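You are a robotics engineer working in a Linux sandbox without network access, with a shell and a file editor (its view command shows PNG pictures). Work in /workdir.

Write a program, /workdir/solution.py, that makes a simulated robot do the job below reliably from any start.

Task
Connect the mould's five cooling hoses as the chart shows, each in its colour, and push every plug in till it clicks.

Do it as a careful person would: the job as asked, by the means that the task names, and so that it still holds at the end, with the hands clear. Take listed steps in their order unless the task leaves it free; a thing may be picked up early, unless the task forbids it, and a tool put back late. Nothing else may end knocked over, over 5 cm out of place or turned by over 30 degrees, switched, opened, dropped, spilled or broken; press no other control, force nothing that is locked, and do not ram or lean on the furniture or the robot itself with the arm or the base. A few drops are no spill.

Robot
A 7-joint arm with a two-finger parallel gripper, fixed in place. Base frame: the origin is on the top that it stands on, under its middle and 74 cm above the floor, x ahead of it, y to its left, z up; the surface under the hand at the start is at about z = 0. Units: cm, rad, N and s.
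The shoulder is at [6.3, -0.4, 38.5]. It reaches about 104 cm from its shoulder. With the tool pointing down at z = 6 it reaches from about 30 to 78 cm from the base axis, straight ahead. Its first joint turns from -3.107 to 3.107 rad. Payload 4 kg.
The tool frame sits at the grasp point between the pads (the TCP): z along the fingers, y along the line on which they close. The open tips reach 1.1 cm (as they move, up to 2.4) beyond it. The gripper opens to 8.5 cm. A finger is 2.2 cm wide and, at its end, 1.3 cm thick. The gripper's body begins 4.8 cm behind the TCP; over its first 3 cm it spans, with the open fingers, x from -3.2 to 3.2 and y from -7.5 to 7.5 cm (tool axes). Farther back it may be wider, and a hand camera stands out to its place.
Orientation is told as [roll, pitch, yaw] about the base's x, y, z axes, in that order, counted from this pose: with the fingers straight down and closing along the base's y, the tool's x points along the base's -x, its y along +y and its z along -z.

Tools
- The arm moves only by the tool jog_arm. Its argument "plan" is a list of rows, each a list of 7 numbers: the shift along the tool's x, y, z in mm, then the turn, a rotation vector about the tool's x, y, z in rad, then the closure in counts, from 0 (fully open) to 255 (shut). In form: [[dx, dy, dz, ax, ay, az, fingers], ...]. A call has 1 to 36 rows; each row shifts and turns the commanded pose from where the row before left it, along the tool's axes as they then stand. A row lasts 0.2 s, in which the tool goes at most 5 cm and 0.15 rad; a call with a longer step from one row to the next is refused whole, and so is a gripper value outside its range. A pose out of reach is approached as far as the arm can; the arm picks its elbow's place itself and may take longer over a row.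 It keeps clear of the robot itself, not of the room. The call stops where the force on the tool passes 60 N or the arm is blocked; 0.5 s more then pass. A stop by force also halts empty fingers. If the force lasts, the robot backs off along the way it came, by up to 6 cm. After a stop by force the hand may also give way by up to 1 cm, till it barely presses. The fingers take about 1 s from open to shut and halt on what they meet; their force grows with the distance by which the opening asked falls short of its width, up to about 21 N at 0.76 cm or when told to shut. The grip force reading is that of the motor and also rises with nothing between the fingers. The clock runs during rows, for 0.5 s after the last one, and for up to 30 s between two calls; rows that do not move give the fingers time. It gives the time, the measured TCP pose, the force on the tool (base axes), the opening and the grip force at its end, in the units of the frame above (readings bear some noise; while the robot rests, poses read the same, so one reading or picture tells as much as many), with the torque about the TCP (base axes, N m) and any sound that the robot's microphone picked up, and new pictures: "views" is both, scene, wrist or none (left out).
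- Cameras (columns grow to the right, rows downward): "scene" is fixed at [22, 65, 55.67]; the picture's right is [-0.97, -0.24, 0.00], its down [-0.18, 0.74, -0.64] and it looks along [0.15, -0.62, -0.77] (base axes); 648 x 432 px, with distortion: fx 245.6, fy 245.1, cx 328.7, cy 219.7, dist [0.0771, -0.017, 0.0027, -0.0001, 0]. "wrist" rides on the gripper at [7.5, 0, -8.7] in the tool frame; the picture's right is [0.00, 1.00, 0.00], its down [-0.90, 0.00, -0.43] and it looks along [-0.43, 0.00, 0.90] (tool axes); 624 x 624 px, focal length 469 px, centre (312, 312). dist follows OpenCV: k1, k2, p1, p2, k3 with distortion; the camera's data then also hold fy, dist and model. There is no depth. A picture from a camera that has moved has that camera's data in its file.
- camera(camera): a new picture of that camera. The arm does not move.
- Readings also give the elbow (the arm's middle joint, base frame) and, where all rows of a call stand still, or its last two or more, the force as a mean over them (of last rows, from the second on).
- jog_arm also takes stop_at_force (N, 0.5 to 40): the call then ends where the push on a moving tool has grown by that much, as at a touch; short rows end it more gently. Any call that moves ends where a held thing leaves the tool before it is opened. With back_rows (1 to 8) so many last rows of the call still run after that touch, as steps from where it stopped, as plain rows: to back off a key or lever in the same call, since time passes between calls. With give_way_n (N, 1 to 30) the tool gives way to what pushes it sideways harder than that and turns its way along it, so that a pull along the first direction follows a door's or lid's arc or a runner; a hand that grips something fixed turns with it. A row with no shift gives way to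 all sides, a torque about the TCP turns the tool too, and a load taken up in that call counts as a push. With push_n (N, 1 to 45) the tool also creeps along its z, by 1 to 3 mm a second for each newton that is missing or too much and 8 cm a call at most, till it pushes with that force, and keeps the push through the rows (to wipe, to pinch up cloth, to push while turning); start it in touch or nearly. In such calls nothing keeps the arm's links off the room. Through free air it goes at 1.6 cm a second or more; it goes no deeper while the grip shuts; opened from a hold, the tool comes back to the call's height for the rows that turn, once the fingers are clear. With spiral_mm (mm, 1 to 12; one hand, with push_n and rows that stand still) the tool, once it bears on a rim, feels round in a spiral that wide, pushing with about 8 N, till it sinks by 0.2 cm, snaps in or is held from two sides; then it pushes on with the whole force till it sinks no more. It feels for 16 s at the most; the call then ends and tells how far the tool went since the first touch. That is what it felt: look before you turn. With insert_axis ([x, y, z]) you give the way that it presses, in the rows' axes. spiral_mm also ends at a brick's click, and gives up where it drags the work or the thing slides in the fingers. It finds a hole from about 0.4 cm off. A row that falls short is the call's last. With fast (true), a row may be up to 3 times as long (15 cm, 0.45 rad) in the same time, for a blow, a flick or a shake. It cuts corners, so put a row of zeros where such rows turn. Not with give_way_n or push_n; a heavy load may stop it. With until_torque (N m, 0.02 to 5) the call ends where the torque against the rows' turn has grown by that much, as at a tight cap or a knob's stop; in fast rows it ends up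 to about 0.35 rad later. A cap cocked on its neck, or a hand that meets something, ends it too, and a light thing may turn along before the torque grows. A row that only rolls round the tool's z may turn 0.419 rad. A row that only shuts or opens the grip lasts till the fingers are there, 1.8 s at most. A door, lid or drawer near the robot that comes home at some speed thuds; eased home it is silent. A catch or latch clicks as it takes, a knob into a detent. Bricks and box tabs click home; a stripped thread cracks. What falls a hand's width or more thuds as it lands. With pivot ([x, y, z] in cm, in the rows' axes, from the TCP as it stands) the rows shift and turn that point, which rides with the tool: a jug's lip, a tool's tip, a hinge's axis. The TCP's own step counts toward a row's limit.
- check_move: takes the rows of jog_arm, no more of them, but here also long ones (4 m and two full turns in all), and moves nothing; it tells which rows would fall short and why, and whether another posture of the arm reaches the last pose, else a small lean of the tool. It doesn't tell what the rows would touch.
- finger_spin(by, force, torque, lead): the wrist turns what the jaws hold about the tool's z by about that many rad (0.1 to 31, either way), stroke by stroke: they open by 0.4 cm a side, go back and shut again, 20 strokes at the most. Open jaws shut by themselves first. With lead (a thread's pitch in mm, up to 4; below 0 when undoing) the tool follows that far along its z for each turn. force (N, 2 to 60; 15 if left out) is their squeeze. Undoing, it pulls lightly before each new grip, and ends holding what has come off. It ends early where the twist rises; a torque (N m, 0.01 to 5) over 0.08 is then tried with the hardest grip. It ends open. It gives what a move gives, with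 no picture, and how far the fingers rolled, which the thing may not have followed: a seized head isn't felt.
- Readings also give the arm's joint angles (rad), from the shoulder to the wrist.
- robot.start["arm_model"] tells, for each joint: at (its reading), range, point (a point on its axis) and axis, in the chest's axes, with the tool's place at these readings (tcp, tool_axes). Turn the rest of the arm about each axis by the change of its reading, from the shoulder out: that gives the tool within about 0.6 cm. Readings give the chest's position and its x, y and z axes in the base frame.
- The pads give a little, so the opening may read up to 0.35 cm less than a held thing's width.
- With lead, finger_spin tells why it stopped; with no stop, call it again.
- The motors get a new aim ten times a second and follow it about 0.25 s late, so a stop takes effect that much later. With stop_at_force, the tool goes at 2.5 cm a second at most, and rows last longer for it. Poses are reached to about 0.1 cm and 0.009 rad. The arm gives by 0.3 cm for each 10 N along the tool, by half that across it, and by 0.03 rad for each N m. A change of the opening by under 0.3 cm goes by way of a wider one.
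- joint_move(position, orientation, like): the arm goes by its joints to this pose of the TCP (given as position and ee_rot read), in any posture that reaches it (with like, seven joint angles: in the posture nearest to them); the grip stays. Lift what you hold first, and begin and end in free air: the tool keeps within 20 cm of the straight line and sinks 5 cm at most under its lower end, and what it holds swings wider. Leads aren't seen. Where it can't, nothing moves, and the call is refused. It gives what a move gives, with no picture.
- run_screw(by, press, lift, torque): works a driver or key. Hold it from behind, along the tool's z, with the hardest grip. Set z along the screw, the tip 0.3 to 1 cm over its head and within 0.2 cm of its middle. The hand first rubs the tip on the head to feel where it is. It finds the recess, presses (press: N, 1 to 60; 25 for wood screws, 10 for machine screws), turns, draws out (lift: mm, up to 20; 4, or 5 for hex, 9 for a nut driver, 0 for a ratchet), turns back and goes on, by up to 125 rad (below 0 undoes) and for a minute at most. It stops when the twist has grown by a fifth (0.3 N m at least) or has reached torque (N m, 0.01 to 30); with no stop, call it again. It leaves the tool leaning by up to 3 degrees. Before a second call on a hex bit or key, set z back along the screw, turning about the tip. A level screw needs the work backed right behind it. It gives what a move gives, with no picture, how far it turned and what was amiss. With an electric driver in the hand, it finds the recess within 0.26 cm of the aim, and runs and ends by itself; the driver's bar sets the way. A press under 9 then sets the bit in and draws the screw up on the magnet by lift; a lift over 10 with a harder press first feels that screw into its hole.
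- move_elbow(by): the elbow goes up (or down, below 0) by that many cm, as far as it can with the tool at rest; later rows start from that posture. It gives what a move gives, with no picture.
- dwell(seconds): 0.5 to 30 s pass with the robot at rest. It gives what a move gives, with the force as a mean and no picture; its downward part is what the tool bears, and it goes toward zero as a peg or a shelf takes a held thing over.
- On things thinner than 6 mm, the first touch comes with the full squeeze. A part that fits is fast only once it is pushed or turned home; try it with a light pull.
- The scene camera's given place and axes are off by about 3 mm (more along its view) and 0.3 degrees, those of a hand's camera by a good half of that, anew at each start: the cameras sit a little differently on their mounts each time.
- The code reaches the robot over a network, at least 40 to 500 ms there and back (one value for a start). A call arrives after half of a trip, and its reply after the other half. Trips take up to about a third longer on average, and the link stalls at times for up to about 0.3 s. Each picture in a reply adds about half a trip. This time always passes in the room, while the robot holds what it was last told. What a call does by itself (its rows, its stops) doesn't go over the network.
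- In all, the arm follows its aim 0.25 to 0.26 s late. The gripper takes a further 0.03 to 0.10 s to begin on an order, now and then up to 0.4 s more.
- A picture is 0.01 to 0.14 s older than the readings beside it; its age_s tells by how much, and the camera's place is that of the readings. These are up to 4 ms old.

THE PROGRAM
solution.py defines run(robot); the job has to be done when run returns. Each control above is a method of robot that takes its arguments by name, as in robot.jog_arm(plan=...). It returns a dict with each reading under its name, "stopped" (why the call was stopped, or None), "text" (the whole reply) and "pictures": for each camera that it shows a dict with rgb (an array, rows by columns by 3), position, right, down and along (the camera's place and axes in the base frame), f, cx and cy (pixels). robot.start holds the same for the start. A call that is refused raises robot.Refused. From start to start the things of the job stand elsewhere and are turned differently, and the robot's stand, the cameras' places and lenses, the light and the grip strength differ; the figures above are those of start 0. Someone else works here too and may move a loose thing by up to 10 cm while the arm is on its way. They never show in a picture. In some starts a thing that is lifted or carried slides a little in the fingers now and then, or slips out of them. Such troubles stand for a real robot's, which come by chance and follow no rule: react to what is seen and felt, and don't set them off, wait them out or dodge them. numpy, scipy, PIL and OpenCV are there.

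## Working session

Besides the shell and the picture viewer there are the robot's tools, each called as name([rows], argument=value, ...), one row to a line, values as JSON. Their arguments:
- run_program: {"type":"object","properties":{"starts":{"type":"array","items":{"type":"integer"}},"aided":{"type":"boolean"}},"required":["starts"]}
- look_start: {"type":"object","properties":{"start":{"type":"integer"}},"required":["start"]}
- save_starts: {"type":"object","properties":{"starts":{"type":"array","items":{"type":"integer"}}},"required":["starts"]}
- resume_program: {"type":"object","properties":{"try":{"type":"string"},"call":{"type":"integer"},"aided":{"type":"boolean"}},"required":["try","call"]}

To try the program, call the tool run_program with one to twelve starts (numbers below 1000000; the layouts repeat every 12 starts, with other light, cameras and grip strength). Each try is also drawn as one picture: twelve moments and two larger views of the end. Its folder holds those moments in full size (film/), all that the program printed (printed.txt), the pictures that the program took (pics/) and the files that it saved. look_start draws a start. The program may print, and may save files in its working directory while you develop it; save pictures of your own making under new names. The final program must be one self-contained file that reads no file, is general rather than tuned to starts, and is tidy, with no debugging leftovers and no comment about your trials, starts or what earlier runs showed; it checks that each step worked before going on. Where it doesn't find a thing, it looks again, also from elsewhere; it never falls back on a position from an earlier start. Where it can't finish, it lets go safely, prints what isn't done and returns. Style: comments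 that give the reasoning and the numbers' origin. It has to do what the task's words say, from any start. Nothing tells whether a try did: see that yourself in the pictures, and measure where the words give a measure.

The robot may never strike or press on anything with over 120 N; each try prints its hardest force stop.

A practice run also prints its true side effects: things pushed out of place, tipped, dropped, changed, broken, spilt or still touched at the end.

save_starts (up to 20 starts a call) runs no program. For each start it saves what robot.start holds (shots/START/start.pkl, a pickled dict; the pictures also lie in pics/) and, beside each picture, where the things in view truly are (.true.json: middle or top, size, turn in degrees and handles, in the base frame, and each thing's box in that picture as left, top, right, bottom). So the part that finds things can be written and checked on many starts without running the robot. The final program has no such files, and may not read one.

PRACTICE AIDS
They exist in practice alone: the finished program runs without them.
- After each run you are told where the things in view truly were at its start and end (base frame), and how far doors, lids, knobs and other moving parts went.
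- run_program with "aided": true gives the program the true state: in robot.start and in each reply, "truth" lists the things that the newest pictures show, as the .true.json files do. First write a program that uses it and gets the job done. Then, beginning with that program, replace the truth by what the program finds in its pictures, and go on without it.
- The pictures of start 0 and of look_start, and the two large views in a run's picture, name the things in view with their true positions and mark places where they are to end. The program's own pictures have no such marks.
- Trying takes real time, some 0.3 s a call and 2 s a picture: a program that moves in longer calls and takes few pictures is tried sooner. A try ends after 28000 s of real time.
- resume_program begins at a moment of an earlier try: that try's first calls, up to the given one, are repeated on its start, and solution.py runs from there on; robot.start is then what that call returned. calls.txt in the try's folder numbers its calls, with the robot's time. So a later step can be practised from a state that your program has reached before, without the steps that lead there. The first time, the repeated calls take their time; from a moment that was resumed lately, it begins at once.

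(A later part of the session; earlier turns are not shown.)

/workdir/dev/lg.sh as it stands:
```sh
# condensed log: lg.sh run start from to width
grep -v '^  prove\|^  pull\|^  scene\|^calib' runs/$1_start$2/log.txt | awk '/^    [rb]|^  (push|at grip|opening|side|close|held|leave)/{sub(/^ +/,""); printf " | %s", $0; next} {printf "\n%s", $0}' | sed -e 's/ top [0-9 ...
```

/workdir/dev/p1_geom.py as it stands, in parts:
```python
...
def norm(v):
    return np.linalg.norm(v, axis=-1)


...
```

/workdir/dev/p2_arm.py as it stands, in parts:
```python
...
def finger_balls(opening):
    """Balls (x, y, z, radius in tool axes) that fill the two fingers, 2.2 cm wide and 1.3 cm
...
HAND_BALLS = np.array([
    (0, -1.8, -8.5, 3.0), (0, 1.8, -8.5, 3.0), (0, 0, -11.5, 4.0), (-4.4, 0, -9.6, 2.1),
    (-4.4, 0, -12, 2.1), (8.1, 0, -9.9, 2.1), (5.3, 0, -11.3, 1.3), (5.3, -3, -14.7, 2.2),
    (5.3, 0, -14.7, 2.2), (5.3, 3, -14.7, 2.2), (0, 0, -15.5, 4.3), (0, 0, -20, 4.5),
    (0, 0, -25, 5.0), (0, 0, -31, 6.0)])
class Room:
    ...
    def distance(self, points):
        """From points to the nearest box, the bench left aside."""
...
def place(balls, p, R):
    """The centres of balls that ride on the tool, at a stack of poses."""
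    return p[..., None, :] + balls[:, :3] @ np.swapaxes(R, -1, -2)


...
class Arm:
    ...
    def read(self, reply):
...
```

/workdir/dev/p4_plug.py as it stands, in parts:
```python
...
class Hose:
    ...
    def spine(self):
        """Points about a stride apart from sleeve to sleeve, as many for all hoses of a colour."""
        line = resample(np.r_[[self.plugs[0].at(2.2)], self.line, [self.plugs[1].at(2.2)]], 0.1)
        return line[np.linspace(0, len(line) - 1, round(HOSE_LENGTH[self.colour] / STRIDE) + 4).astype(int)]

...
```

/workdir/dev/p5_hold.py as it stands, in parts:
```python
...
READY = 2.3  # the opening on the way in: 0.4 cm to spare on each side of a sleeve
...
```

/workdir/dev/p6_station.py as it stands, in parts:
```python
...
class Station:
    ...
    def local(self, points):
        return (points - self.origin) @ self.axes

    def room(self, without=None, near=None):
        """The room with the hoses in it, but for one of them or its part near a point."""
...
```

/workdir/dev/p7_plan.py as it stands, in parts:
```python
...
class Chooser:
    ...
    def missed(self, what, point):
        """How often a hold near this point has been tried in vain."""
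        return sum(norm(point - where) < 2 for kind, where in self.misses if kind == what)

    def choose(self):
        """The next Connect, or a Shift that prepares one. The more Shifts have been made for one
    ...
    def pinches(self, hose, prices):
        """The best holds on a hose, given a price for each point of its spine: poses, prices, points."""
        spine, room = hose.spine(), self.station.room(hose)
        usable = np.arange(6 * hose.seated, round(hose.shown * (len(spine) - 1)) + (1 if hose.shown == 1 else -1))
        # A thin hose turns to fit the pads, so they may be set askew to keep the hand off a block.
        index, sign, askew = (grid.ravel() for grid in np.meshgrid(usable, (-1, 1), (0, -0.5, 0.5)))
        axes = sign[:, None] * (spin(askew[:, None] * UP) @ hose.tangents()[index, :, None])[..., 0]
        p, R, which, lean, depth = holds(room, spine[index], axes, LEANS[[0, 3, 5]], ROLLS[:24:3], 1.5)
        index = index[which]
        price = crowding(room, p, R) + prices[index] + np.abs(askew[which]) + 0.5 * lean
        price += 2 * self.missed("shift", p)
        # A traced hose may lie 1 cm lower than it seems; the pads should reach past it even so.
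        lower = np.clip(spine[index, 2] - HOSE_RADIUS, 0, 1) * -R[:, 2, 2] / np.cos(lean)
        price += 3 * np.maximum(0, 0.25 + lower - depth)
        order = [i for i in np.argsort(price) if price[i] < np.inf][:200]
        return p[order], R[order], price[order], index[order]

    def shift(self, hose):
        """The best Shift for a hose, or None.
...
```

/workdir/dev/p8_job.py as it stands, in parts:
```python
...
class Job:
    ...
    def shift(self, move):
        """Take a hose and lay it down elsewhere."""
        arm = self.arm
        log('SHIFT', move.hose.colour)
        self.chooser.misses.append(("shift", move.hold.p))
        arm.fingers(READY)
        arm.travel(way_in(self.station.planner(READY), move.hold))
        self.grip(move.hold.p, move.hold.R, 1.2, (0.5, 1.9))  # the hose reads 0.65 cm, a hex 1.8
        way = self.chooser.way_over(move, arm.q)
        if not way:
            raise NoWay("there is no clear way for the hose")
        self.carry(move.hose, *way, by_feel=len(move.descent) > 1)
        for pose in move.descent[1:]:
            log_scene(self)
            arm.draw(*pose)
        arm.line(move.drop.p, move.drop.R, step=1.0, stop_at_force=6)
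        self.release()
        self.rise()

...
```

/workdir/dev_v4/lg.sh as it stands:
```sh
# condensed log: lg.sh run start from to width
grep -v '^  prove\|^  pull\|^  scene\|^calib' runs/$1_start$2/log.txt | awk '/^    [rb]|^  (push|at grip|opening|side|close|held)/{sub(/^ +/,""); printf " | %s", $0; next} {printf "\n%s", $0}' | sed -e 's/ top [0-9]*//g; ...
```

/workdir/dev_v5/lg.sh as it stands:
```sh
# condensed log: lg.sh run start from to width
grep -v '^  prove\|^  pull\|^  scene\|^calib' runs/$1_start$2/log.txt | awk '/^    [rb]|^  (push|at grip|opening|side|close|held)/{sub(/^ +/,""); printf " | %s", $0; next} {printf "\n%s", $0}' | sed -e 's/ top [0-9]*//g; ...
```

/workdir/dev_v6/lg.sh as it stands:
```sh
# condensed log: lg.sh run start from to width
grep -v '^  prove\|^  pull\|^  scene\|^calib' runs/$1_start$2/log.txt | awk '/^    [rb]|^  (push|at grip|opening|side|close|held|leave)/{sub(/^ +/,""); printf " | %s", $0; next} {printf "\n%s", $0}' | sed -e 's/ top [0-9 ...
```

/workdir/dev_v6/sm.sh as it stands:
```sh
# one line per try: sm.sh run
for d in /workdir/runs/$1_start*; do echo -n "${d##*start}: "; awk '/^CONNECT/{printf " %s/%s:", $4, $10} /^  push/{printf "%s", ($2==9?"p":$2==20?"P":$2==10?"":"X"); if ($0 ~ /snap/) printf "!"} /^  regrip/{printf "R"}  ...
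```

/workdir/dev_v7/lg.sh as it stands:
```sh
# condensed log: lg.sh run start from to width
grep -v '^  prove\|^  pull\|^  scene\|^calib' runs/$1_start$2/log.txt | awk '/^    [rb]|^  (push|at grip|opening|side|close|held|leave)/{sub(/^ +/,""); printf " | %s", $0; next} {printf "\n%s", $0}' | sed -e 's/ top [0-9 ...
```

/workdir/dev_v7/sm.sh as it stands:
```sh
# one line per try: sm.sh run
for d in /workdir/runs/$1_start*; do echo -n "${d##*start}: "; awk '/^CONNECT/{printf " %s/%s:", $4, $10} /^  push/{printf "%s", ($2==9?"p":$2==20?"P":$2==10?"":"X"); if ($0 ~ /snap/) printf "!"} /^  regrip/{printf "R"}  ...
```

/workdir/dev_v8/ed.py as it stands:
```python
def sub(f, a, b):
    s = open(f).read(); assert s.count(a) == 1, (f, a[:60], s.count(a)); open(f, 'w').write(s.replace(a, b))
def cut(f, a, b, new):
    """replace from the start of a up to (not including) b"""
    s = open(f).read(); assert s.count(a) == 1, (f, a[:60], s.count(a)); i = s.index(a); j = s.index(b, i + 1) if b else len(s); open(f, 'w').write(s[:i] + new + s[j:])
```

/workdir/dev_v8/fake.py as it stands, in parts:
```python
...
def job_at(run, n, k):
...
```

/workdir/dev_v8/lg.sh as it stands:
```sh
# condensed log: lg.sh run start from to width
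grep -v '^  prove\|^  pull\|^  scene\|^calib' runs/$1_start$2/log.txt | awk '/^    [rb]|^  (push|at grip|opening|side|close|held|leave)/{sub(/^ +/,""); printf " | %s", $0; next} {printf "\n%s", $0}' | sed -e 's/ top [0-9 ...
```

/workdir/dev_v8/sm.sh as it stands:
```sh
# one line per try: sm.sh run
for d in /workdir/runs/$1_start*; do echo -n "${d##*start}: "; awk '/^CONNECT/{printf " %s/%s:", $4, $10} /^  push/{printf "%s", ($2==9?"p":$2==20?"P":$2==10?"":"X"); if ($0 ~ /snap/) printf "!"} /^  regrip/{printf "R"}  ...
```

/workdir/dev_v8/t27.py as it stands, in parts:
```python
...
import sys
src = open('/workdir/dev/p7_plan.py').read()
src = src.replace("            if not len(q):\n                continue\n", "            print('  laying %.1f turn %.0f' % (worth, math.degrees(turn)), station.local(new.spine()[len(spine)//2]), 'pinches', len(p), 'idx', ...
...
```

run_program(starts=[96,97,98,99,100,101,102,103,104,105,106,107])

```text
start 96: the program ran to its end; ended at 1783 s after 731 calls; force stops 0; side effects: none; picture: runs/041_start96/film.png
truly, at the start (base frame, cm): blue hose middle [38.4, 35.4, 0.8]; hose plug middle [61.6, 36.7, 0.8], turned 137.0 degrees; hose plug middle [16.4, 28.3, 1.5], turned -86.0 degrees; red hose middle [34.2, 33.9, 0.5]; hose plug middle [61.7, 32.8, 0.8], turned 160.0 degrees; hose plug middle [6.9, 36.7, 0.8], turned 174.0 degrees; blue hose middle [31.4, 28.6, 0.5]; hose plug middle [54.9, 28.8, 0.8], turned 7.0 degrees; hose plug middle [7.9, 28.9, 0.8], turned -7.0 degrees; black hose middle [36.4, 19.0, 0.5]; hose plug middle [51.9, 18.6, 0.8], turned 5.0 degrees; hose plug middle [20.9, 20.1, 0.8], turned -5.0 degrees; red hose middle [40.8, 21.1, 0.5]; hose plug middle [68.2, 17.8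, 0.8], turned 143.0 degrees; hose plug middle [13.5, 24.3, 0.8], turned 180.0 degrees
truly, at the end (base frame, cm): blue hose middle [35.7, 13.5, 22.4]; hose plug middle [44.5, 13.8, 11.6], turned -34.0 degrees; hose plug middle [27.8, 13.8, 9.1], turned 105.0 degrees; red hose middle [38.7, 10.7, 22.3]; hose plug middle [55.5, 8.3, 11.6], turned -21.0 degrees; hose plug middle [22.2, 13.8, 9.1], turned 106.0 degrees; blue hose middle [38.6, 8.3, 21.7]; hose plug middle [50.5, 8.2, 11.6], turned 84.0 degrees; hose plug middle [27.8, 8.2, 9.1], turned 45.0 degrees; black hose middle [52.9, 14.2, 20.2]; hose plug middle [55.5, 13.8, 11.6], turned 78.0 degrees; hose plug middle [50.5, 13.8, 11.6], turned 24.0 degrees; red hose middle [33.0, 8.4, 24.0]; hose plug middle [44.5, 8.2, 11.6], turned 30.0 degrees; hose plug middle [22.2, 8.2, 9.1], turned 89.0 degrees
Looking again: something is in the fingers' way.
Looking again: something is in the fingers' way.

start 97: the program ran to its end; ended at 1687 s after 686 calls; force stops 0; side effects: none; picture: runs/041_start97/film.png
truly, at the start (base frame, cm): blue hose middle [23.8, 63.5, 0.5]; hose plug middle [42.3, 77.8, 0.8], turned -151.0 degrees; hose plug middle [5.2, 49.3, 0.8], turned -151.0 degrees; red hose middle [15.7, 47.2, 1.0]; hose plug middle [25.4, 72.5, 1.0], turned -101.0 degrees; hose plug middle [0.8, 24.4, 0.8], turned 46.0 degrees; blue hose middle [19.8, 58.1, 0.8]; hose plug middle [32.3, 78.0, 0.8], turned 38.0 degrees; hose plug middle [6.1, 39.2, 0.8], turned 47.0 degrees; black hose middle [26.1, 48.1, 0.5]; hose plug middle [36.1, 60.0, 0.8], turned 113.0 degrees; hose plug middle [15.9, 36.4, 0.8], turned 47.0 degrees; red hose middle [21.1, 48.5, 0.7]; hose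 plug middle [41.6, 66.7, 0.8], turned 47.0 degrees; hose plug middle [-0.9, 32.0, 0.8], turned 39.0 degrees
truly, at the end (base frame, cm): blue hose middle [31.7, 36.8, 21.7]; hose plug middle [40.5, 45.0, 11.6], turned -45.0 degrees; hose plug middle [24.4, 29.0, 9.1], turned 62.0 degrees; red hose middle [29.9, 39.1, 22.3]; hose plug middle [44.0, 48.6, 11.6], turned 15.0 degrees; hose plug middle [16.6, 29.0, 9.1], turned 165.0 degrees; blue hose middle [26.9, 37.3, 22.2]; hose plug middle [32.3, 44.8, 11.6], turned -46.0 degrees; hose plug middle [20.5, 32.9, 9.1], turned 90.0 degrees; black hose middle [38.6, 51.1, 20.1]; hose plug middle [36.6, 49.0, 11.6], turned -25.0 degrees; hose plug middle [40.2, 52.5, 11.6], turned -178.0 degrees; red hose middle [28.7, 32.2, 24.0]; hose plug middle [36.3, 40.8, 11.6], turned 71.0 degrees; hose plug middle [20.5, 25.0, 9.1], turned 151.0 degrees
Looking again: the plug has slid in the fingers.

start 98: the program ran to its end; ended at 1123 s after 525 calls; force stops 0; side effects: none; picture: runs/041_start98/film.png
truly, at the start (base frame, cm): blue hose middle [52.5, 45.8, 0.5]; hose plug middle [76.0, 46.8, 0.8], turned 178.0 degrees; hose plug middle [29.0, 45.2, 0.8], turned -167.0 degrees; red hose middle [56.5, 37.5, 0.5]; hose plug middle [83.6, 32.7, 0.8], turned 67.0 degrees; hose plug middle [29.3, 40.2, 0.8], turned 21.0 degrees; blue hose middle [45.4, 34.9, 0.7]; hose plug middle [68.5, 38.9, 0.8], turned -175.0 degrees; hose plug middle [22.3, 31.1, 0.8], turned -14.0 degrees; black hose middle [47.2, 29.4, 0.5]; hose plug middle [62.7, 29.3, 0.8], turned 0.0 degrees; hose plug middle [31.7, 29.4, 0.8], turned 1.0 degrees; red hose middle [55.9, 32.5, 0.7]; hose plug middle [83.3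, 30.8, 0.8], turned 80.0 degrees; hose plug middle [28.7, 36.1, 0.8], turned 169.0 degrees
truly, at the end (base frame, cm): blue hose middle [49.0, 17.5, 21.8]; hose plug middle [60.5, 18.3, 11.6], turned -35.0 degrees; hose plug middle [37.8, 18.2, 9.1], turned 120.0 degrees; red hose middle [48.5, 20.4, 22.3]; hose plug middle [65.5, 18.2, 11.6], turned -134.0 degrees; hose plug middle [32.2, 23.8, 9.1], turned -133.0 degrees; blue hose middle [45.3, 24.1, 22.4]; hose plug middle [54.5, 23.8, 11.6], turned 151.0 degrees; hose plug middle [37.8, 23.8, 9.1], turned -69.0 degrees; black hose middle [62.8, 24.3, 20.0]; hose plug middle [60.5, 23.8, 11.6], turned 112.0 degrees; hose plug middle [65.5, 23.8, 11.6], turned -41.0 degrees; red hose middle [43.5, 19.2, 24.0]; hose plug middle [32.2, 18.2, 9.1], turned -35.0 degrees; hose plug middle [54.5, 18.2, 11.6], turned 120.0 degrees

start 99: the program ran to its end; ended at 1253 s after 564 calls; force stops 0; side effects: none; picture: runs/041_start99/film.png
truly, at the start (base frame, cm): blue hose middle [28.1, 44.4, 0.5]; hose plug middle [44.6, 61.1, 0.8], turned -139.0 degrees; hose plug middle [11.3, 27.9, 0.8], turned -124.0 degrees; red hose middle [39.0, 48.6, 0.5]; hose plug middle [59.1, 67.5, 0.8], turned -151.0 degrees; hose plug middle [18.6, 30.2, 0.8], turned -135.0 degrees; blue hose middle [38.0, 29.4, 0.5]; hose plug middle [55.4, 45.2, 0.8], turned 58.0 degrees; hose plug middle [20.3, 13.9, 0.8], turned -87.0 degrees; black hose middle [46.3, 38.2, 1.0]; hose plug middle [54.8, 51.1, 0.8], turned 50.0 degrees; hose plug middle [36.4, 26.3, 0.9], turned -132.0 degrees; red hose middle [45.4, 43.7, 0.5]; hose plug middle [63.8, 64.1, 0.8], turned 123.0 degrees; hose plug middle [26.4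, 23.8, 0.8], turned 61.0 degrees
truly, at the end (base frame, cm): blue hose middle [49.9, 25.7, 21.8]; hose plug middle [58.2, 34.4, 11.6], turned -61.0 degrees; hose plug middle [42.1, 18.4, 9.1], turned 102.0 degrees; red hose middle [45.3, 23.1, 24.0]; hose plug middle [38.2, 14.4, 9.1], turned 76.0 degrees; hose plug middle [54.0, 30.2, 11.6], turned -180.0 degrees; blue hose middle [44.3, 27.5, 22.4]; hose plug middle [50.0, 34.2, 11.6], turned -19.0 degrees; hose plug middle [38.2, 22.3, 9.1], turned 151.0 degrees; black hose middle [56.1, 40.3, 20.2]; hose plug middle [54.2, 38.4, 11.6], turned -62.0 degrees; hose plug middle [57.8, 41.9, 11.6], turned -134.0 degrees; red hose middle [48.1, 27.4, 22.3]; hose plug middle [61.7, 38.0, 11.6], turned -46.0 degrees; hose plug middle [34.2, 18.4, 9.2], turned 79.0 degrees

start 100: the program ran to its end; ended at 1376 s after 553 calls; force stops 0; side effects: none; picture: runs/041_start100/film.png
truly, at the start (base frame, cm): blue hose middle [19.0, 61.3, 0.5]; hose plug middle [35.5, 78.1, 0.8], turned -139.0 degrees; hose plug middle [2.3, 44.8, 0.8], turned -124.0 degrees; red hose middle [16.8, 53.9, 0.5]; hose plug middle [36.1, 73.5, 0.8], turned -146.0 degrees; hose plug middle [-2.8, 34.6, 0.8], turned -133.0 degrees; blue hose middle [29.4, 55.4, 0.8]; hose plug middle [48.2, 69.3, 0.8], turned 42.0 degrees; hose plug middle [9.8, 42.5, 0.8], turned 39.0 degrees; black hose middle [30.0, 52.9, 0.5]; hose plug middle [38.7, 65.7, 0.8], turned 61.0 degrees; hose plug middle [20.1, 40.9, 0.8], turned 46.0 degrees; red hose middle [26.9, 54.0, 0.5]; hose plug middle [45.1, 74.6, 0.8], turned 55.0 degrees; hose plug middle [8.5, 33.7, 0.8], turned 34.0 degrees
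truly, at the end (base frame, cm): blue hose middle [36.0, 40.2, 21.7]; hose plug middle [44.1, 48.6, 11.6], turned 69.0 degrees; hose plug middle [28.0, 32.5, 9.1], turned 136.0 degrees; red hose middle [32.6, 35.6, 24.0]; hose plug middle [39.8, 44.3, 11.6], turned 15.0 degrees; hose plug middle [24.1, 28.6, 9.1], turned 166.0 degrees; blue hose middle [30.3, 41.2, 22.4]; hose plug middle [35.9, 48.3, 11.6], turned -120.0 degrees; hose plug middle [24.1, 36.5, 9.1], turned -46.0 degrees; black hose middle [42.0, 53.8, 20.1]; hose plug middle [43.7, 56.1, 11.6], turned 0.0 degrees; hose plug middle [40.1, 52.6, 11.6], turned 101.0 degrees; red hose middle [32.8, 43.3, 22.3]; hose plug middle [47.6, 52.1, 11.6], turned 150.0 degrees; hose plug middle [20.1, 32.6, 9.1], turned 178.0 degrees

start 101: the program ran to its end; ended at 1469 s after 640 calls; force stops 0; side effects: none; picture: runs/041_start101/film.png
truly, at the start (base frame, cm): blue hose middle [26.7, 48.5, 0.5]; hose plug middle [43.1, 65.3, 0.8], turned -139.0 degrees; hose plug middle [10.0, 32.0, 0.8], turned -124.0 degrees; red hose middle [34.9, 39.4, 1.0]; hose plug middle [49.5, 62.7, 0.8], turned 52.0 degrees; hose plug middle [18.7, 17.4, 0.8], turned 48.0 degrees; blue hose middle [40.5, 42.3, 0.7]; hose plug middle [59.3, 56.1, 0.8], turned 87.0 degrees; hose plug middle [19.3, 32.6, 0.8], turned 18.0 degrees; black hose middle [41.0, 39.2, 1.0]; hose plug middle [51.1, 51.0, 0.8], turned 142.0 degrees; hose plug middle [30.8, 27.6, 0.8], turned -44.0 degrees; red hose middle [37.4, 41.2, 0.5]; hose plug middle [56.3, 61.0, 0.8], turned 87.0 degrees; hose plug middle [16.1, 23.9, 0.8], turned 28.0 degrees
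truly, at the end (base frame, cm): blue hose middle [42.8, 25.7, 21.7]; hose plug middle [51.1, 34.4, 11.6], turned -60.0 degrees; hose plug middle [35.1, 18.4, 9.1], turned 32.0 degrees; red hose middle [38.0, 22.5, 24.0]; hose plug middle [46.9, 30.2, 11.6], turned -60.0 degrees; hose plug middle [31.1, 14.4, 9.1], turned 1.0 degrees; blue hose middle [36.6, 27.8, 22.3]; hose plug middle [42.9, 34.2, 11.6], turned 68.0 degrees; hose plug middle [31.1, 22.3, 9.1], turned 76.0 degrees; black hose middle [48.5, 40.4, 20.1]; hose plug middle [47.1, 38.4, 11.6], turned -135.0 degrees; hose plug middle [50.7, 41.9, 11.6], turned -59.0 degrees; red hose middle [40.9, 27.6, 22.4]; hose plug middle [54.7, 38.0, 11.6], turned 179.0 degrees; hose plug middle [27.2, 18.4, 9.1], turned -158.0 degrees

start 102: the program ran to its end; ended at 1264 s after 560 calls; force stops 0; side effects: none; picture: runs/041_start102/film.png
truly, at the start (base frame, cm): blue hose middle [13.8, 48.6, 0.5]; hose plug middle [29.7, 65.9, 0.8], turned -137.0 degrees; hose plug middle [-2.4, 31.5, 0.8], turned -121.0 degrees; red hose middle [12.8, 43.4, 0.5]; hose plug middle [31.9, 63.2, 0.8], turned -150.0 degrees; hose plug middle [-6.7, 24.0, 0.8], turned -132.0 degrees; blue hose middle [17.0, 42.4, 0.5]; hose plug middle [33.5, 59.2, 0.8], turned 62.0 degrees; hose plug middle [0.2, 25.9, 0.8], turned -117.0 degrees; black hose middle [22.4, 41.2, 1.0]; hose plug middle [34.7, 50.4, 0.8], turned 37.0 degrees; hose plug middle [8.4, 34.7, 1.4], turned 137.0 degrees; red hose middle [24.8, 44.4, 0.5]; hose plug middle [42.5, 65.5, 0.8], turned -163.0 degrees; hose plug middle [7.0, 23.4, 0.8], turned -116.0 degrees
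truly, at the end (base frame, cm): blue hose middle [32.2, 29.8, 21.7]; hose plug middle [40.5, 38.0, 11.6], turned 72.0 degrees; hose plug middle [24.4, 21.9, 9.1], turned 144.0 degrees; red hose middle [27.5, 26.3, 24.0]; hose plug middle [36.3, 33.7, 11.6], turned -75.0 degrees; hose plug middle [20.5, 18.0, 9.1], turned -45.0 degrees; blue hose middle [26.2, 31.0, 22.4]; hose plug middle [32.3, 37.7, 11.6], turned -60.0 degrees; hose plug middle [20.6, 25.8, 9.1], turned 127.0 degrees; black hose middle [37.9, 43.9, 20.1]; hose plug middle [36.5, 42.0, 11.6], turned -146.0 degrees; hose plug middle [40.1, 45.4, 11.6], turned -59.0 degrees; red hose middle [30.2, 31.2, 22.4]; hose plug middle [44.0, 41.5, 11.6], turned -106.0 degrees; hose plug middle [16.6, 21.9, 9.1], turned -64.0 degrees

start 103: the program ran to its end; ended at 1372 s after 564 calls; force stops 0; side effects: none; picture: runs/041_start103/film.png
truly, at the start (base frame, cm): blue hose middle [23.3, 64.5, 0.5]; hose plug middle [40.4, 80.6, 0.8], turned -142.0 degrees; hose plug middle [5.9, 48.7, 0.8], turned -122.0 degrees; red hose middle [18.7, 47.5, 0.9]; hose plug middle [41.6, 61.4, 1.1], turned 170.0 degrees; hose plug middle [0.0, 27.7, 0.8], turned -42.0 degrees; blue hose middle [20.5, 51.3, 0.8]; hose plug middle [37.6, 67.2, 0.8], turned 64.0 degrees; hose plug middle [1.5, 37.7, 0.8], turned 61.0 degrees; black hose middle [26.5, 47.5, 0.5]; hose plug middle [37.0, 58.8, 0.8], turned -89.0 degrees; hose plug middle [15.7, 36.3, 0.8], turned 46.0 degrees; red hose middle [23.8, 47.9, 0.5]; hose plug middle [41.3, 69.2, 0.8], turned 93.0 degrees; hose plug middle [6.0, 26.9, 0.8], turned 11.0 degrees
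truly, at the end (base frame, cm): blue hose middle [36.5, 39.8, 21.8]; hose plug middle [44.0, 48.6, 11.6], turned 5.0 degrees; hose plug middle [28.0, 32.5, 9.1], turned 166.0 degrees; red hose middle [33.3, 41.5, 22.2]; hose plug middle [47.6, 52.1, 11.6], turned -88.0 degrees; hose plug middle [20.1, 32.5, 9.1], turned 60.0 degrees; blue hose middle [29.9, 41.8, 22.4]; hose plug middle [35.9, 48.3, 11.6], turned -92.0 degrees; hose plug middle [24.1, 36.5, 9.1], turned -90.0 degrees; black hose middle [42.0, 54.5, 20.1]; hose plug middle [40.1, 52.5, 11.6], turned -38.0 degrees; hose plug middle [43.7, 56.0, 11.6], turned -179.0 degrees; red hose middle [32.2, 35.5, 24.1]; hose plug middle [39.8, 44.3, 11.6], turned -27.0 degrees; hose plug middle [24.1, 28.6, 9.1], turned -172.0 degrees

start 104: the program ran to its end; ended at 1116 s after 529 calls; force stops 0; side effects: none; picture: runs/041_start104/film.png
truly, at the start (base frame, cm): blue hose middle [53.8, -23.5, 0.5]; hose plug middle [69.5, -40.8, 0.8], turned 123.0 degrees; hose plug middle [39.9, -4.7, 0.8], turned 125.0 degrees; red hose middle [42.0, -13.3, 0.7]; hose plug middle [64.9, -27.7, 0.8], turned 157.0 degrees; hose plug middle [23.5, 6.6, 0.8], turned -157.0 degrees; blue hose middle [36.6, -13.9, 0.5]; hose plug middle [54.4, -29.4, 0.8], turned 134.0 degrees; hose plug middle [19.1, 1.8, 0.8], turned 151.0 degrees; black hose middle [36.9, -22.7, 0.9]; hose plug middle [46.1, -35.2, 0.8], turned -59.0 degrees; hose plug middle [26.9, -10.9, 0.9], turned 133.0 degrees; red hose middle [36.7, -21.1, 0.5]; hose plug middle [57.4, -38.8, 0.8], turned 119.0 degrees; hose plug middle [14.6, -4.9, 0.8], turned 173.0 degrees; hose chart middle [36.5, -63.2, 13.3], turned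 124.0 degrees
truly, at the end (base frame, cm): blue hose middle [29.3, -32.2, 21.8]; hose plug middle [38.0, -40.5, 11.6], turned -165.0 degrees; hose plug middle [21.9, -24.5, 9.1], turned 17.0 degrees; red hose middle [24.9, -28.0, 24.0]; hose plug middle [33.7, -36.3, 11.6], turned -165.0 degrees; hose plug middle [17.9, -20.5, 9.1], turned -30.0 degrees; blue hose middle [30.3, -26.9, 22.3]; hose plug middle [37.7, -32.3, 11.6], turned -149.0 degrees; hose plug middle [25.9, -20.5, 9.1], turned 50.0 degrees; black hose middle [44.1, -38.3, 20.0]; hose plug middle [42.0, -36.5, 11.6], turned -71.0 degrees; hose plug middle [45.5, -40.1, 11.6], turned 31.0 degrees; red hose middle [32.2, -29.8, 22.3]; hose plug middle [41.5, -44.0, 11.6], turned -76.0 degrees; hose plug middle [21.9, -16.5, 9.1], turned 109.0 degrees

start 105: the program ran to its end; ended at 1132 s after 551 calls; force stops 1, the hardest at 60 N; side effects: none; picture: runs/041_start105/film.png
truly, at the start (base frame, cm): blue hose middle [61.3, -32.3, 0.5]; hose plug middle [79.1, -47.7, 0.8], turned 134.0 degrees; hose plug middle [43.8, -16.6, 0.8], turned 151.0 degrees; red hose middle [46.8, -21.4, 0.5]; hose plug middle [65.6, -41.4, 0.8], turned 118.0 degrees; hose plug middle [28.4, -1.0, 0.8], turned 136.0 degrees; blue hose middle [41.9, -30.3, 0.5]; hose plug middle [61.5, -43.2, 0.8], turned 142.0 degrees; hose plug middle [22.4, -17.1, 0.8], turned 159.0 degrees; black hose middle [48.2, -43.7, 0.5]; hose plug middle [57.7, -56.1, 0.8], turned -108.0 degrees; hose plug middle [39.1, -31.1, 0.8], turned -59.0 degrees; red hose middle [48.6, -30.6, 0.5]; hose plug middle [69.6, -48.4, 0.8], turned 125.0 degrees; hose plug middle [28.0, -12.4, 0.8], turned 142.0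 degrees; hose chart middle [31.5, -72.8, 13.3], turned 138.0 degrees
truly, at the end (base frame, cm): blue hose middle [35.6, -36.6, 22.3]; hose plug middle [29.4, -31.1, 9.1], turned -130.0 degrees; hose plug middle [41.2, -42.9, 11.6], turned 76.0 degrees; red hose middle [34.5, -40.8, 22.2]; hose plug middle [45.1, -54.7, 11.6], turned -135.0 degrees; hose plug middle [25.5, -27.1, 9.1], turned -13.0 degrees; blue hose middle [32.8, -43.5, 21.7]; hose plug middle [41.6, -51.1, 11.6], turned -78.0 degrees; hose plug middle [25.5, -35.1, 9.1], turned 61.0 degrees; black hose middle [47.7, -44.3, 0.5]; hose plug middle [58.4, -55.7, 1.0], turned 43.0 degrees; hose plug middle [37.6, -32.6, 0.8], turned -141.0 degrees; red hose middle [29.0, -38.9, 24.1]; hose plug middle [37.3, -46.9, 11.6], turned -73.0 degrees; hose plug middle [21.5, -31.1, 9.1], turned 49.0 degrees
Looking again: the hose is caught.
Looking again: the hose is caught.
Looking again: the hose is caught.
Looking again: a black hose is trapped.
Looking again: a black hose is trapped.
Giving up: a black hose is trapped.
Not done: the black hose from 4 to 1.

start 106: the program ran to its end; ended at 953 s after 470 calls; force stops 0; side effects: none; picture: runs/041_start106/film.png
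truly, at the start (base frame, cm): blue hose middle [61.9, 25.0, 0.5]; hose plug middle [85.4, 25.2, 0.8], turned 176.0 degrees; hose plug middle [38.4, 25.2, 0.8], turned -169.0 degrees; red hose middle [43.7, 22.2, 0.5]; hose plug middle [71.2, 21.9, 0.8], turned 166.0 degrees; hose plug middle [16.2, 23.1, 0.8], turned -179.0 degrees; blue hose middle [47.0, 18.0, 0.5]; hose plug middle [70.5, 18.2, 0.8], turned 176.0 degrees; hose plug middle [23.5, 18.2, 0.8], turned -170.0 degrees; black hose middle [59.5, 13.1, 0.5]; hose plug middle [74.9, 14.7, 0.8], turned 9.0 degrees; hose plug middle [44.0, 12.4, 0.8], turned -2.0 degrees; red hose middle [49.5, 11.2, 0.5]; hose plug middle [76.9, 12.8, 0.8], turned 166.0 degrees; hose plug middle [22.0, 11.1, 0.8], turned 176.0 degrees; hose chart middle [83.8, -24.6, 13.3], turned 163.0 degrees
truly, at the end (base frame, cm): blue hose middle [46.2, 4.6, 22.3]; hose plug middle [37.8, 3.8, 9.1], turned -62.0 degrees; hose plug middle [54.5, 3.8, 11.6], turned 120.0 degrees; red hose middle [42.4, -2.0, 24.0]; hose plug middle [54.5, -1.8, 11.6], turned -120.0 degrees; hose plug middle [32.2, -1.7, 9.1], turned 32.0 degrees; blue hose middle [48.5, -1.8, 21.8]; hose plug middle [60.5, -1.8, 11.6], turned -107.0 degrees; hose plug middle [37.8, -1.7, 9.1], turned 62.0 degrees; black hose middle [63.3, 3.9, 20.1]; hose plug middle [60.5, 3.9, 11.6], turned -60.0 degrees; hose plug middle [65.5, 3.7, 11.6], turned 123.0 degrees; red hose middle [48.8, 0.5, 22.3]; hose plug middle [65.5, -1.8, 11.6], turned -31.0 degrees; hose plug middle [32.2, 3.8, 9.1], turned 106.0 degrees

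start 107: the program ran to its end; ended at 1202 s after 570 calls; force stops 0; side effects: none; picture: runs/041_start107/film.png
truly, at the start (base frame, cm): blue hose middle [56.6, -10.0, 0.5]; hose plug middle [33.0, -10.0, 0.8], turned -4.0 degrees; hose plug middle [80.1, -10.4, 0.8], turned 10.0 degrees; red hose middle [52.4, 3.2, 0.5]; hose plug middle [24.9, 3.4, 0.8], turned -25.0 degrees; hose plug middle [79.8, 3.8, 0.8], turned -3.0 degrees; blue hose middle [46.1, 7.3, 5.9]; hose plug middle [60.5, -7.6, 0.9], turned 57.0 degrees; black hose middle [53.4, 6.4, 0.5]; hose plug middle [37.9, 7.1, 0.8], turned 179.0 degrees; hose plug middle [68.9, 5.5, 0.8], turned 176.0 degrees; red hose middle [45.3, -1.2, 0.5]; hose plug middle [18.6, -6.8, 0.8], turned 2.0 degrees; hose plug middle [72.6, 0.2, 0.8], turned 4.0 degrees
truly, at the end (base frame, cm): blue hose middle [56.2, 17.5, 21.7]; hose plug middle [44.5, 16.8, 11.6], turned 152.0 degrees; hose plug middle [67.2, 16.8, 9.1], turned -74.0 degrees; red hose middle [62.4, 17.0, 24.1]; hose plug middle [50.5, 16.8, 11.6], turned 75.0 degrees; hose plug middle [72.8, 16.8, 9.1], turned -91.0 degrees; blue hose middle [59.4, 11.0, 22.4]; hose plug middle [50.5, 11.2, 11.6], turned -106.0 degrees; hose plug middle [67.2, 11.2, 9.1], turned 23.0 degrees; black hose middle [41.7, 11.2, 20.2]; hose plug middle [39.5, 11.2, 11.6], turned 153.0 degrees; hose plug middle [44.5, 11.2, 11.6], turned -75.0 degrees; red hose middle [56.3, 14.5, 22.3]; hose plug middle [39.5, 16.8, 11.6], turned 146.0 degrees; hose plug middle [72.8, 11.2, 9.1], turned -90.0 degrees
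Looking again: the plug has slid in the fingers.
```

```bash
cd /workdir; cat <<'E' | python3 dev/chk.py
96 b 44.5 13.8 11.6 27.8 13.8 9.1 r 55.5 8.3 11.6 22.2 13.8 9.1 b 50.5 8.2 11.6 27.8 8.2 9.1 k 55.5 13.8 11.6 50.5 13.8 11.6 r 44.5 8.2 11.6 22.2 8.2 9.1
97 b 40.5 45.0 11.6 24.4 29.0 9.1 r 44.0 48.6 11.6 16.6 29.0 9.1 b 32.3 44.8 11.6 20.5 32.9 9.1 k 36.6 49.0 11.6 40.2 52.5 11.6 r 36.3 40.8 11.6 20.5 25.0 9.1
98 b 60.5 18.3 11.6 37.8 18.2 9.1 r 65.5 18.2 11.6 32.2 23.8 9.1 b 54.5 23.8 11.6 37.8 23.8 9.1 k 60.5 23.8 11.6 65.5 23.8 11.6 r 32.2 18.2 9.1 54.5 18.2 11.6
99 b 58.2 34.4 11.6 42.1 18.4 9.1 r 38.2 14.4 9.1 54.0 30.2 11.6 b 50.0 34.2 11.6 38.2 22.3 9.1 k 54.2 38.4 11.6 57.8 41.9 11.6 r 61.7 38.0 11.6 34.2 18.4 9.2
100 b 44.1 48.6 11.6 28.0 32.5 9.1 r 39.8 44.3 11.6 24.1 28.6 9.1 b 35.9 48.3 11.6 24.1 36.5 9.1 k 43.7 56.1 11.6 40.1 52.6 11.6 r 47.6 52.1 11.6 20.1 32.6 9.1
101 b 51.1 34.4 11.6 35.1 18.4 9.1 r 46.9 30.2 11.6 31.1 14.4 9.1 b 42.9 34.2 11.6 31.1 22.3 9.1 k 47.1 38.4 11.6 50.7 41.9 11.6 r 54.7 38.0 11.6 27.2 18.4 9.1
102 b 40.5 38.0 11.6 24.4 21.9 9.1 r 36.3 33.7 11.6 20.5 18.0 9.1 b 32.3 37.7 11.6 20.6 25.8 9.1 k 36.5 42.0 11.6 40.1 45.4 11.6 r 44.0 41.5 11.6 16.6 21.9 9.1
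103 b 44.0 48.6 11.6 28.0 32.5 9.1 r 47.6 52.1 11.6 20.1 32.5 9.1 b 35.9 48.3 11.6 24.1 36.5 9.1 k 40.1 52.5 11.6 43.7 56.0 11.6 r 39.8 44.3 11.6 24.1 28.6 9.1
104 b 38.0 -40.5 11.6 21.9 -24.5 9.1 r 33.7 -36.3 11.6 17.9 -20.5 9.1 b 37.7 -32.3 11.6 25.9 -20.5 9.1 k 42.0 -36.5 11.6 45.5 -40.1 11.6 r 41.5 -44.0 11.6 21.9 -16.5 9.1
106 b 37.8 3.8 9.1 54.5 3.8 11.6 r 54.5 -1.8 11.6 32.2 -1.7 9.1 b 60.5 -1.8 11.6 37.8 -1.7 9.1 k 60.5 3.9 11.6 65.5 3.7 11.6 r 65.5 -1.8 11.6 32.2 3.8 9.1
E
sh dev/sm.sh 041; grep -n "STOPPED\|HEARD" runs/041_start105/log.txt | cut -c1-260; sh dev/lg.sh 041 105 1 200 330 | tail -22
```

```text
96 worst 0.08 ['b:3B', 'b:6A', 'k:14', 'r:2C', 'r:5D'] OK
97 worst 0.10 ['b:3B', 'b:6A', 'k:14', 'r:2C', 'r:5D'] OK
98 worst 0.08 ['b:3B', 'b:6A', 'k:14', 'r:2C', 'r:5D'] OK
99 worst 0.10 ['b:3B', 'b:6A', 'k:14', 'r:2C', 'r:5D'] OK
100 worst 0.07 ['b:3B', 'b:6A', 'k:14', 'r:2C', 'r:5D'] OK
101 worst 0.06 ['b:3B', 'b:6A', 'k:14', 'r:2C', 'r:5D'] OK
102 worst 0.12 ['b:3B', 'b:6A', 'k:14', 'r:2C', 'r:5D'] OK
103 worst 0.08 ['b:3B', 'b:6A', 'k:14', 'r:2C', 'r:5D'] OK
104 worst 0.08 ['b:3B', 'b:6A', 'k:14', 'r:2C', 'r:5D'] OK
106 worst 0.12 ['b:3B', 'b:6A', 'k:14', 'r:2C', 'r:5D'] OK
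100:  D/45:pP! shift-red 5/45:pP! B/45:pP! 3/45:pP! shift-red(H) 2/35:pP! shift-red C/35:pP! 6/55:pP! A/45:pP! 1/12:pP! 4/55:pP!
101:  3/45:pP! B/45:pP! 5/45:pP! shift-red D/45:pP! shift-red(H) shift-red(H) 2/45:pP! C/25:pP! shift-blue(H) A/45:pP! 6/25:pP! shift-black 1/45:pP! 4/45:pP!
102:  5/45:pP! shift-red D/45:pP! B/45:pP! 3/35:pP! shift-red(H) C/45:pP! 2/35:pP! 1/45:pP! 4/45:pP! 6/45:pP! A/35:pppP!
103:  B/45:pP! 3/25:pP! shift-red(H) D/45:pP! 5/45:pP! shift-red(H) 2/45:pP! C/35:pP! A/45:pP! 6/35:pP! shift-black 1/45:pP! 4/45:pP!
104:  5/45:pP! D/45:pP! 3/45:pP! B/45:pP! shift-red(H) C/35:pP! 2/45:pP! 6/45:pP! A/45:pP! shift-black 1/45:pP! 4/45:pP!
105:  B/25:pP! 3/35:pP! D/45:pP! 5/35:pP! 2/45:pP! C/25:pP! 6/45:pP! A/45:pP! shift-black<S>(T) shift-black(T) shift-black(T)<thud><S>(T)(T)
106:  5/45:pP! D/45:pP! 3/45:pP! B/45:pP! C/35:pP! shift-red 2/45:pP! 6/45:pP! A/45:pP! 1/12:pP! 4/45:pP!
107:  shift-blue(H) B/45:pP! 3/45:(T) 3/45:pP! 5/25:pP! D/35:pPX! C/45:pP! 2/35:pP! 6/45:pP! A/45:pP! shift-black 4/35:pP! 1/45:pP!
96:  shift-blue(H) B/45:pP! 3/45:pP! D/45:pP! shift-red(T) shift-red(T) shift-red shift-red 5/35:pP! shift-red(H) C/45:pP! 2/12:pP! A/45:pP! 6/45:pP! shift-black 1/55:pP! 4/45:pP!
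97:  D/45:pP! 5/25:pP! shift-blue(H) shift-blue(H) 3/25:pP! B/45:(T) shift-blue B/35:pPX! shift-red(H) C/45:pP! 2/45:pP! 6/45:pP! A/35:pP! shift-black 1/45:pP! 4/45:pP!
98:  B/45:pP! 3/25:pP! 5/45:pP! D/35:pP! shift-red(H) C/45:pP! 2/35:pPX! A/25:pP! 6/35:pP! shift-black 1/45:pP! 4/45:pP!
99:  3/45:pP! B/45:pP! 5/45:pP! shift-red D/45:pP! 2/45:pP! C/35:pP! shift-blue(H) A/45:pP! 6/25:pP! shift-black 1/35:pP! 4/45:pP!
187:STOPPED stopped in row 1: the force on the tool passed its limit at 60 N (the readings are from after the stop); the commanded pose is now the measured one at 823.7
217:HEARD thud at 998.0
218:STOPPED the held thing left the tool; the commanded pose is now the measured one at 998.0
survey 10 4 views t 797 | red 0.44 5 D | red 0.27 C 2 | blue 0.35 B 3 | blue 0.20 6 A | black 0.30 [15 5 1] 0.74 [-15 10 1] 0.75
 shift black price 0.5 2.1 turn 8 rise 5 [-12.1 9.26 2.7 ] -> [-23.24 17.47 3.03]
SHIFT black | at grip [0.03 -0. 0.06] None
STOPPED STOP1 | opening 0.68
TROUBLE the hose is caught | leave [-14.5 11.9 11.21] [-16.9 20.82 31.2 ] False
survey 11 4 views t 868 | red 0.47 5 D | red 0.19 C 2 | blue 0.29 B 3 | blue 0.20 A 6 | black 0.35 shown 0.88 [-15 8 1] 0.66 [16 6 1] 0.70
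 shift black price 0.6 3.8 turn 4 rise 5 [-14.06 7.49 2.73] -> [-18.2 15.05 3.02]
SHIFT black | at grip [-0.07 0.02 -0.01] None | opening 1.49
TROUBLE the hose is caught | leave [-16.06 13.29 8.19] [-18.34 22.02 28.19] False
survey 12 7 views t 957 | red 0.18 D 5 | red 0.18 2 C | blue 0.26 3 B | blue 0.22 6 A | black 0.33 [16 6 1] 0.66 [-15 8 1] 0.68
 shift black price 0.6 5.6 turn 4 rise 5 [-13.94 7.87 2.72] -> [-25.11 18.15 3. ]
SHIFT black | at grip [0.02 -0.02 -0.04] None | opening 1.56
TROUBLE the hose is caught
HEARD thud at 998.0
STOPPED the held thing left the tool; the commanded pose is now the measured one at 998.0 | leave [-16.33 17.61 17.36] [-18.67 26.29 37.35] False
survey 13 7 views t 1049 | red 0.22 5 D | red 0.19 C 2 | blue 0.25 3 B | blue 0.20 A 6 | black 0.36 [16 6 1] 0.60 [-15 7 1] 0.60
TROUBLE a black hose is trapped
survey 14 7 views t 1090 | red 0.20 D 5 | red 0.18 C 2 | blue 0.25 3 B | blue 0.19 A 6 | black 0.37 [16 6 1] 0.62 [-15 7 1] 0.59
TROUBLE a black hose is trapped
survey 15 7 views t 1132 | red 0.20 5 D | red 0.17 C 2 | blue 0.26 3 B | blue 0.19 A 6 | black 0.36 [16 6 1] 0.62 [-15 7 1] 0.60
GIVING UP a black hose is trapped
END ['2', '3', '5', '6', 'A', 'B', 'C', 'D']
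```

```bash
cd /workdir; sh dev/lg.sh 041 96 1 200 300 | sed -n '10,27p'; echo; grep -n -B3 "TROUBLE" runs/041_start97/log.txt runs/041_start107/log.txt | cut -c1-200; ls runs/041_start96 | head -30
```

```text
 poke [0.08 -0.08 -0.82] | push 20 [-22.59 -1.08 10.46] snap True | push 10 [-22.59 -1.08 10.46] True | leave [-32.49 8.69 16.77] [-28.03 16.84 36.79] False
survey 3 4 views t 300 | red 0.16 [18 7 1] 0.91 [-37 13 1] 0.82 | red 0.22 shown 0.97 [12 22 1] 0.85 [-43 25 2] 0.79 | blue 0.17 B [8 15 1] 0.92 | blue 0.17 [-35 20 1] 0.80 [12 26 1] 0.89 | black 0.32 [2 8 1] 0.57 [-29 9 1] 0.66
CONNECT blue 1 3 price 1.3 risk 0.0 lean 45 | close score 0.94 moved [0.01 -0.01 0.03] [-0.01 -0. 0.01] | at grip [-0.02 0.05 0.05] None | opening 1.46 | side 90 fall 180 | held score 0.78 moved [0.13 0.01 0.1 ] [0. -0. -0.] | push 9 [0.59 -1.17 13.76] False
 poke [0.08 -0.07 -0.82] | push 20 [0.6 -1.17 13.12] snap True | push 10 [0.59 -1.17 13.12] True | leave [5.6 12.44 19.51] [-2.38 7.83 39.46] False
survey 4 4 views t 399 | red 0.40 shown 0.97 [12 22 1] 0.89 [-43 26 1] 0.00 | red 0.17 [-37 13 1] 0.77 [18 7 1] 0.84 | blue 0.24 B 3 | blue 0.18 [-35 20 1] 0.82 [12 26 1] 0.89 | black 0.24 [2 8 1] 0.67 [-29 9 1] 0.68
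CONNECT red 0 D price 7.5 risk 2.4 lean 45 | close score 0.90 moved [-0.15 -0.03 0.09] [-0.06 -0.01 0.06] | at grip [-0.04 -0. -0.13] None | opening 1.47 | side 90 fall 13 | held score 0.92 moved [-0.04 -0.04 -0.01] [0.01 0. -0.01] | push 9 [-27.68 -0.71 11.2 ] False
 poke [0.08 -0.08 -0.8 ] | push 20 [-27.67 -0.76 10.51] snap True | push 10 [-27.68 -0.77 10.51] True | leave [-32.77 12.99 16.86] [-32.65 12.9 38.77] False
survey 5 4 views t 504 | red 0.17 D [15 9 1] 0.87 | red 0.22 [-43 25 2] 0.81 [12 22 1] 0.86 | blue 0.26 B 3 | blue 0.17 [12 26 1] 0.88 [-35 20 1] 0.81 | black 0.36 [-29 9 1] 0.62 [2 8 1] 0.36
 shift red price 1.7 1.4 turn 9 rise 5 [14.35 8.82 2.51] -> [12.11 15.06 2.96]
SHIFT red | at grip [-0.14 -0.17 -1.4 ] STOP8 
TROUBLE something is in the fingers' way | leave [17.39 10.41 11.13] [17.23 19.44 31.27] False
survey 6 4 views t 568 | red 0.16 D [15 9 1] 0.88 | red 0.40 shown 0.97 [12 22 1] 0.88 [-43 26 0] 0.00 | blue 0.25 3 B | blue 0.16 [12 26 1] 0.90 [-35 20 1] 0.84 | black 0.32 [-29 9 1] 0.72 [2 8 1] 0.43
 shift red price 1.8 3.4 turn 9 rise 5 [14.38 8.8 2.51] -> [12.13 15.08 2.97]
SHIFT red | at grip [-0.1 -0.05 -1.29] STOP8 
TROUBLE something is in the fingers' way | leave [16.17 11.57 11.2 ] [16.27 20.52 31.06] False
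survey 7 7 views t 656 | red 0.17 D [15 9 1] 0.84 | red 0.20 [-43 26 1] 0.77 [12 22 1] 0.89 | blue 0.21 3 B | blue 0.15 [-35 20 1] 0.81 [12 26 1] 0.87 | black 0.33 [-29 9 1] 0.69 [2 8 1] 0.49
 shift red price 1.7 3.8 turn 9 rise 12 [-8.08 5.08 11.98] -> [-9.47 7.92 11.98]
SHIFT red | at grip [-0.01 -0. -0.02] None | opening 0.61 | leave [-5.74 9.81 17.62] [-13.38 14.39 37.71] False

runs/041_start97/log.txt-105-  opening 1.49
runs/041_start97/log.txt-106-  side 75 fall -0
runs/041_start97/log.txt-107-  held score 0.92 moved [1.1  0.17 1.13] [-0.    0.1  -0.01] 
runs/041_start97/log.txt:108:TROUBLE the plug has slid in the fingers
--
runs/041_start107/log.txt-48-  opening 1.5
runs/041_start107/log.txt-49-  side 90 fall 180
runs/041_start107/log.txt-50-  held score 0.86 moved [ 0.69 -0.26  0.49] [ 0.17 -0.03 -0.22] 
runs/041_start107/log.txt:51:TROUBLE the plug has slid in the fingers
calls.txt
close01.pkl
close03.pkl
close05.pkl
close07.pkl
close09.pkl
close11.pkl
close13.pkl
close15.pkl
close17.pkl
close19.pkl
film
film.png
held02.pkl
held04.pkl
held06.pkl
held08.pkl
held10.pkl
held12.pkl
held14.pkl
held16.pkl
held18.pkl
held20.pkl
log.txt
pics
printed.txt
scene01.jpg
scene02.jpg
scene03.jpg
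scene04.jpg
```

```bash
cd /workdir; export OMP_NUM_THREADS=1; grep -n "scene\|TROUBLE" runs/041_start96/log.txt | sed -n '8,16p' | cut -c1-100; cat > /tmp/f.py <<'E'
exec(open('/workdir/dev/fake.py').read())
job = job_at(41, 96, 5); st = job.station; move = job.chooser.choose()
p, R, q = move.hold
print(st.local(p).round(1), (R.T @ st.axes).round(2))
balls = np.r_[finger_balls(READY), HAND_BALLS]; room = st.room(move.hose)
for back in (0, 1.3):
    c = place(balls, (p - back * R[:, 2])[None], R[None])[0]; g = room.distance(c) - balls[:, 3]
    for i in np.argsort(g)[:3]: print(back, balls[i].round(1), st.local(c[i]).round(1), g[i].round(2))
print(st.local(move.hose.spine()[-10:]).round(1))
E
python3 /tmp/f.py
```

```text
81:  scene 8 t 478
91:TROUBLE something is in the fingers' way
92:  scene 9 t 525
103:TROUBLE something is in the fingers' way
104:  scene 10 t 586
146:  scene 11 t 855
148:  scene 12 t 870
166:  scene 13 t 1001
167:  scene 14 t 1003
  shift red price 1.7 1.4 turn 9 rise 5 [14.35  8.82  2.51] -> [12.11 15.06  2.96]
[14.3  8.8  2.5] [[-0.84 -0.55  0.02]
 [-0.55  0.84 -0.  ]
 [-0.02 -0.01 -1.  ]]
0 [ 8.1  0.  -9.9  2.1] [ 7.8  4.5 12.6] 0.98
0 [ 0.  -1.6 -5.5  2.1] [15.3  7.6  8. ] 0.98
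0 [ 0.  -1.8 -8.5  3. ] [15.5  7.4 11. ] 1.13
1.3 [ 0.  -1.6 -5.5  2.1] [15.3  7.6  9.3] 1.13
1.3 [ 0.  -2.  -2.8  1.9] [15.5  7.2  6.6] 1.26
1.3 [ 0.   1.6 -5.5  2.1] [13.6 10.2  9.3] 1.83
[[ 1.1  6.9  3.9]
 [ 2.4  7.1  3.2]
 [ 3.9  7.2  2.6]
 [ 5.3  7.3  2.1]
 [ 6.7  7.6  1.7]
 [ 8.1  7.9  1.3]
 [ 9.6  8.1  1. ]
 [11.   8.4  0.8]
 [12.5  8.5  0.8]
 [14.1  8.7  0.8]]
```

View /workdir/runs/041_start96/scene09.jpg

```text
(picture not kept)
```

```bash
cd /workdir; export OMP_NUM_THREADS=1; cp -r dev dev_v9; cat > /tmp/e.py <<'E'
from ed import *
sub('p7_plan.py', '''        # A thin hose turns to fit the pads, so they may be set askew to keep the hand off a block.
''', '''        # A thin hose turns to fit the pads, so they may be set askew to keep the hand off a block.
        # Not so within three strides of an end: there they would land on the sleeve.
''')
sub('p7_plan.py', '''        price += 2 * self.missed("shift", p)
''', '''        price += 2 * self.missed("shift", p)
        price[(askew[which] != 0) & (np.minimum(index, len(spine) - 1 - index) < 3)] = np.inf
''')
sub('p8_job.py', "by_feel=len(move.descent) > 1)", "by_feel=True)")
E
(cd dev; PYTHONPATH=. python3 /tmp/e.py); cat > /tmp/d.py <<'E'
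exec(open('/workdir/dev/fake.py').read())
import sys
log = lambda *a: None
for run in map(int, sys.argv[1:]):
  for d in sorted(glob.glob('/workdir/runs/%03d_start*' % run)):
    n = int(d.split('start')[1]); k = 0; ks = []; last = ''
    for l in open(d + '/log.txt'):
        if l.startswith('survey '): k = int(l.split()[1])
        if l.startswith('  shift'): last = l
        if l.startswith('SHIFT') and 'haul' not in last: ks.append((k, last))
    for k, l in ks:
        job = job_at(run, n, k); st = job.station; was = np.array(l.split('[')[1].split(']')[0].split(), float)
        try: move = job.chooser.choose()
        except Stuck as e: print(run, n, k, 'STUCK', e); continue
        if isinstance(move, Connect): print(run, n, k, 'CONNECT', move.hose.colour, 'risk %.1f' % move.risk, end=' | '); continue
        try: job.shift(move); ok = ''
        except Stuck as e: ok = 'FAIL %s' % e
        print(n, k, move.hose.colour, '%.0f' % norm(st.local(move.hold.p) - was), ok, end=' | ', flush=True)
E
timeout 570 python3 /tmp/d.py 41
```

```text
100 2 red 0  | 100 8 red 0  | 101 4 red 0  | 101 13 black 0  | 41 102 2 STUCK no plug can be reached
103 11 black 0  | 104 10 black 0  | 105 10 black 2  | 105 11 black 0  | 41 105 12 STUCK no plug can be reached
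106 6 red 0  | 107 11 black 0  | 96 5 red 25  | 96 6 red 0  | 96 7 red 25  | 96 8 red 11  | 96 16 black 0  | 41 97 7 CONNECT blue risk 1.0 | 97 14 black 0  | 98 10 black 0  | 99 4 red 10  | 99 11 black 0  | 
```

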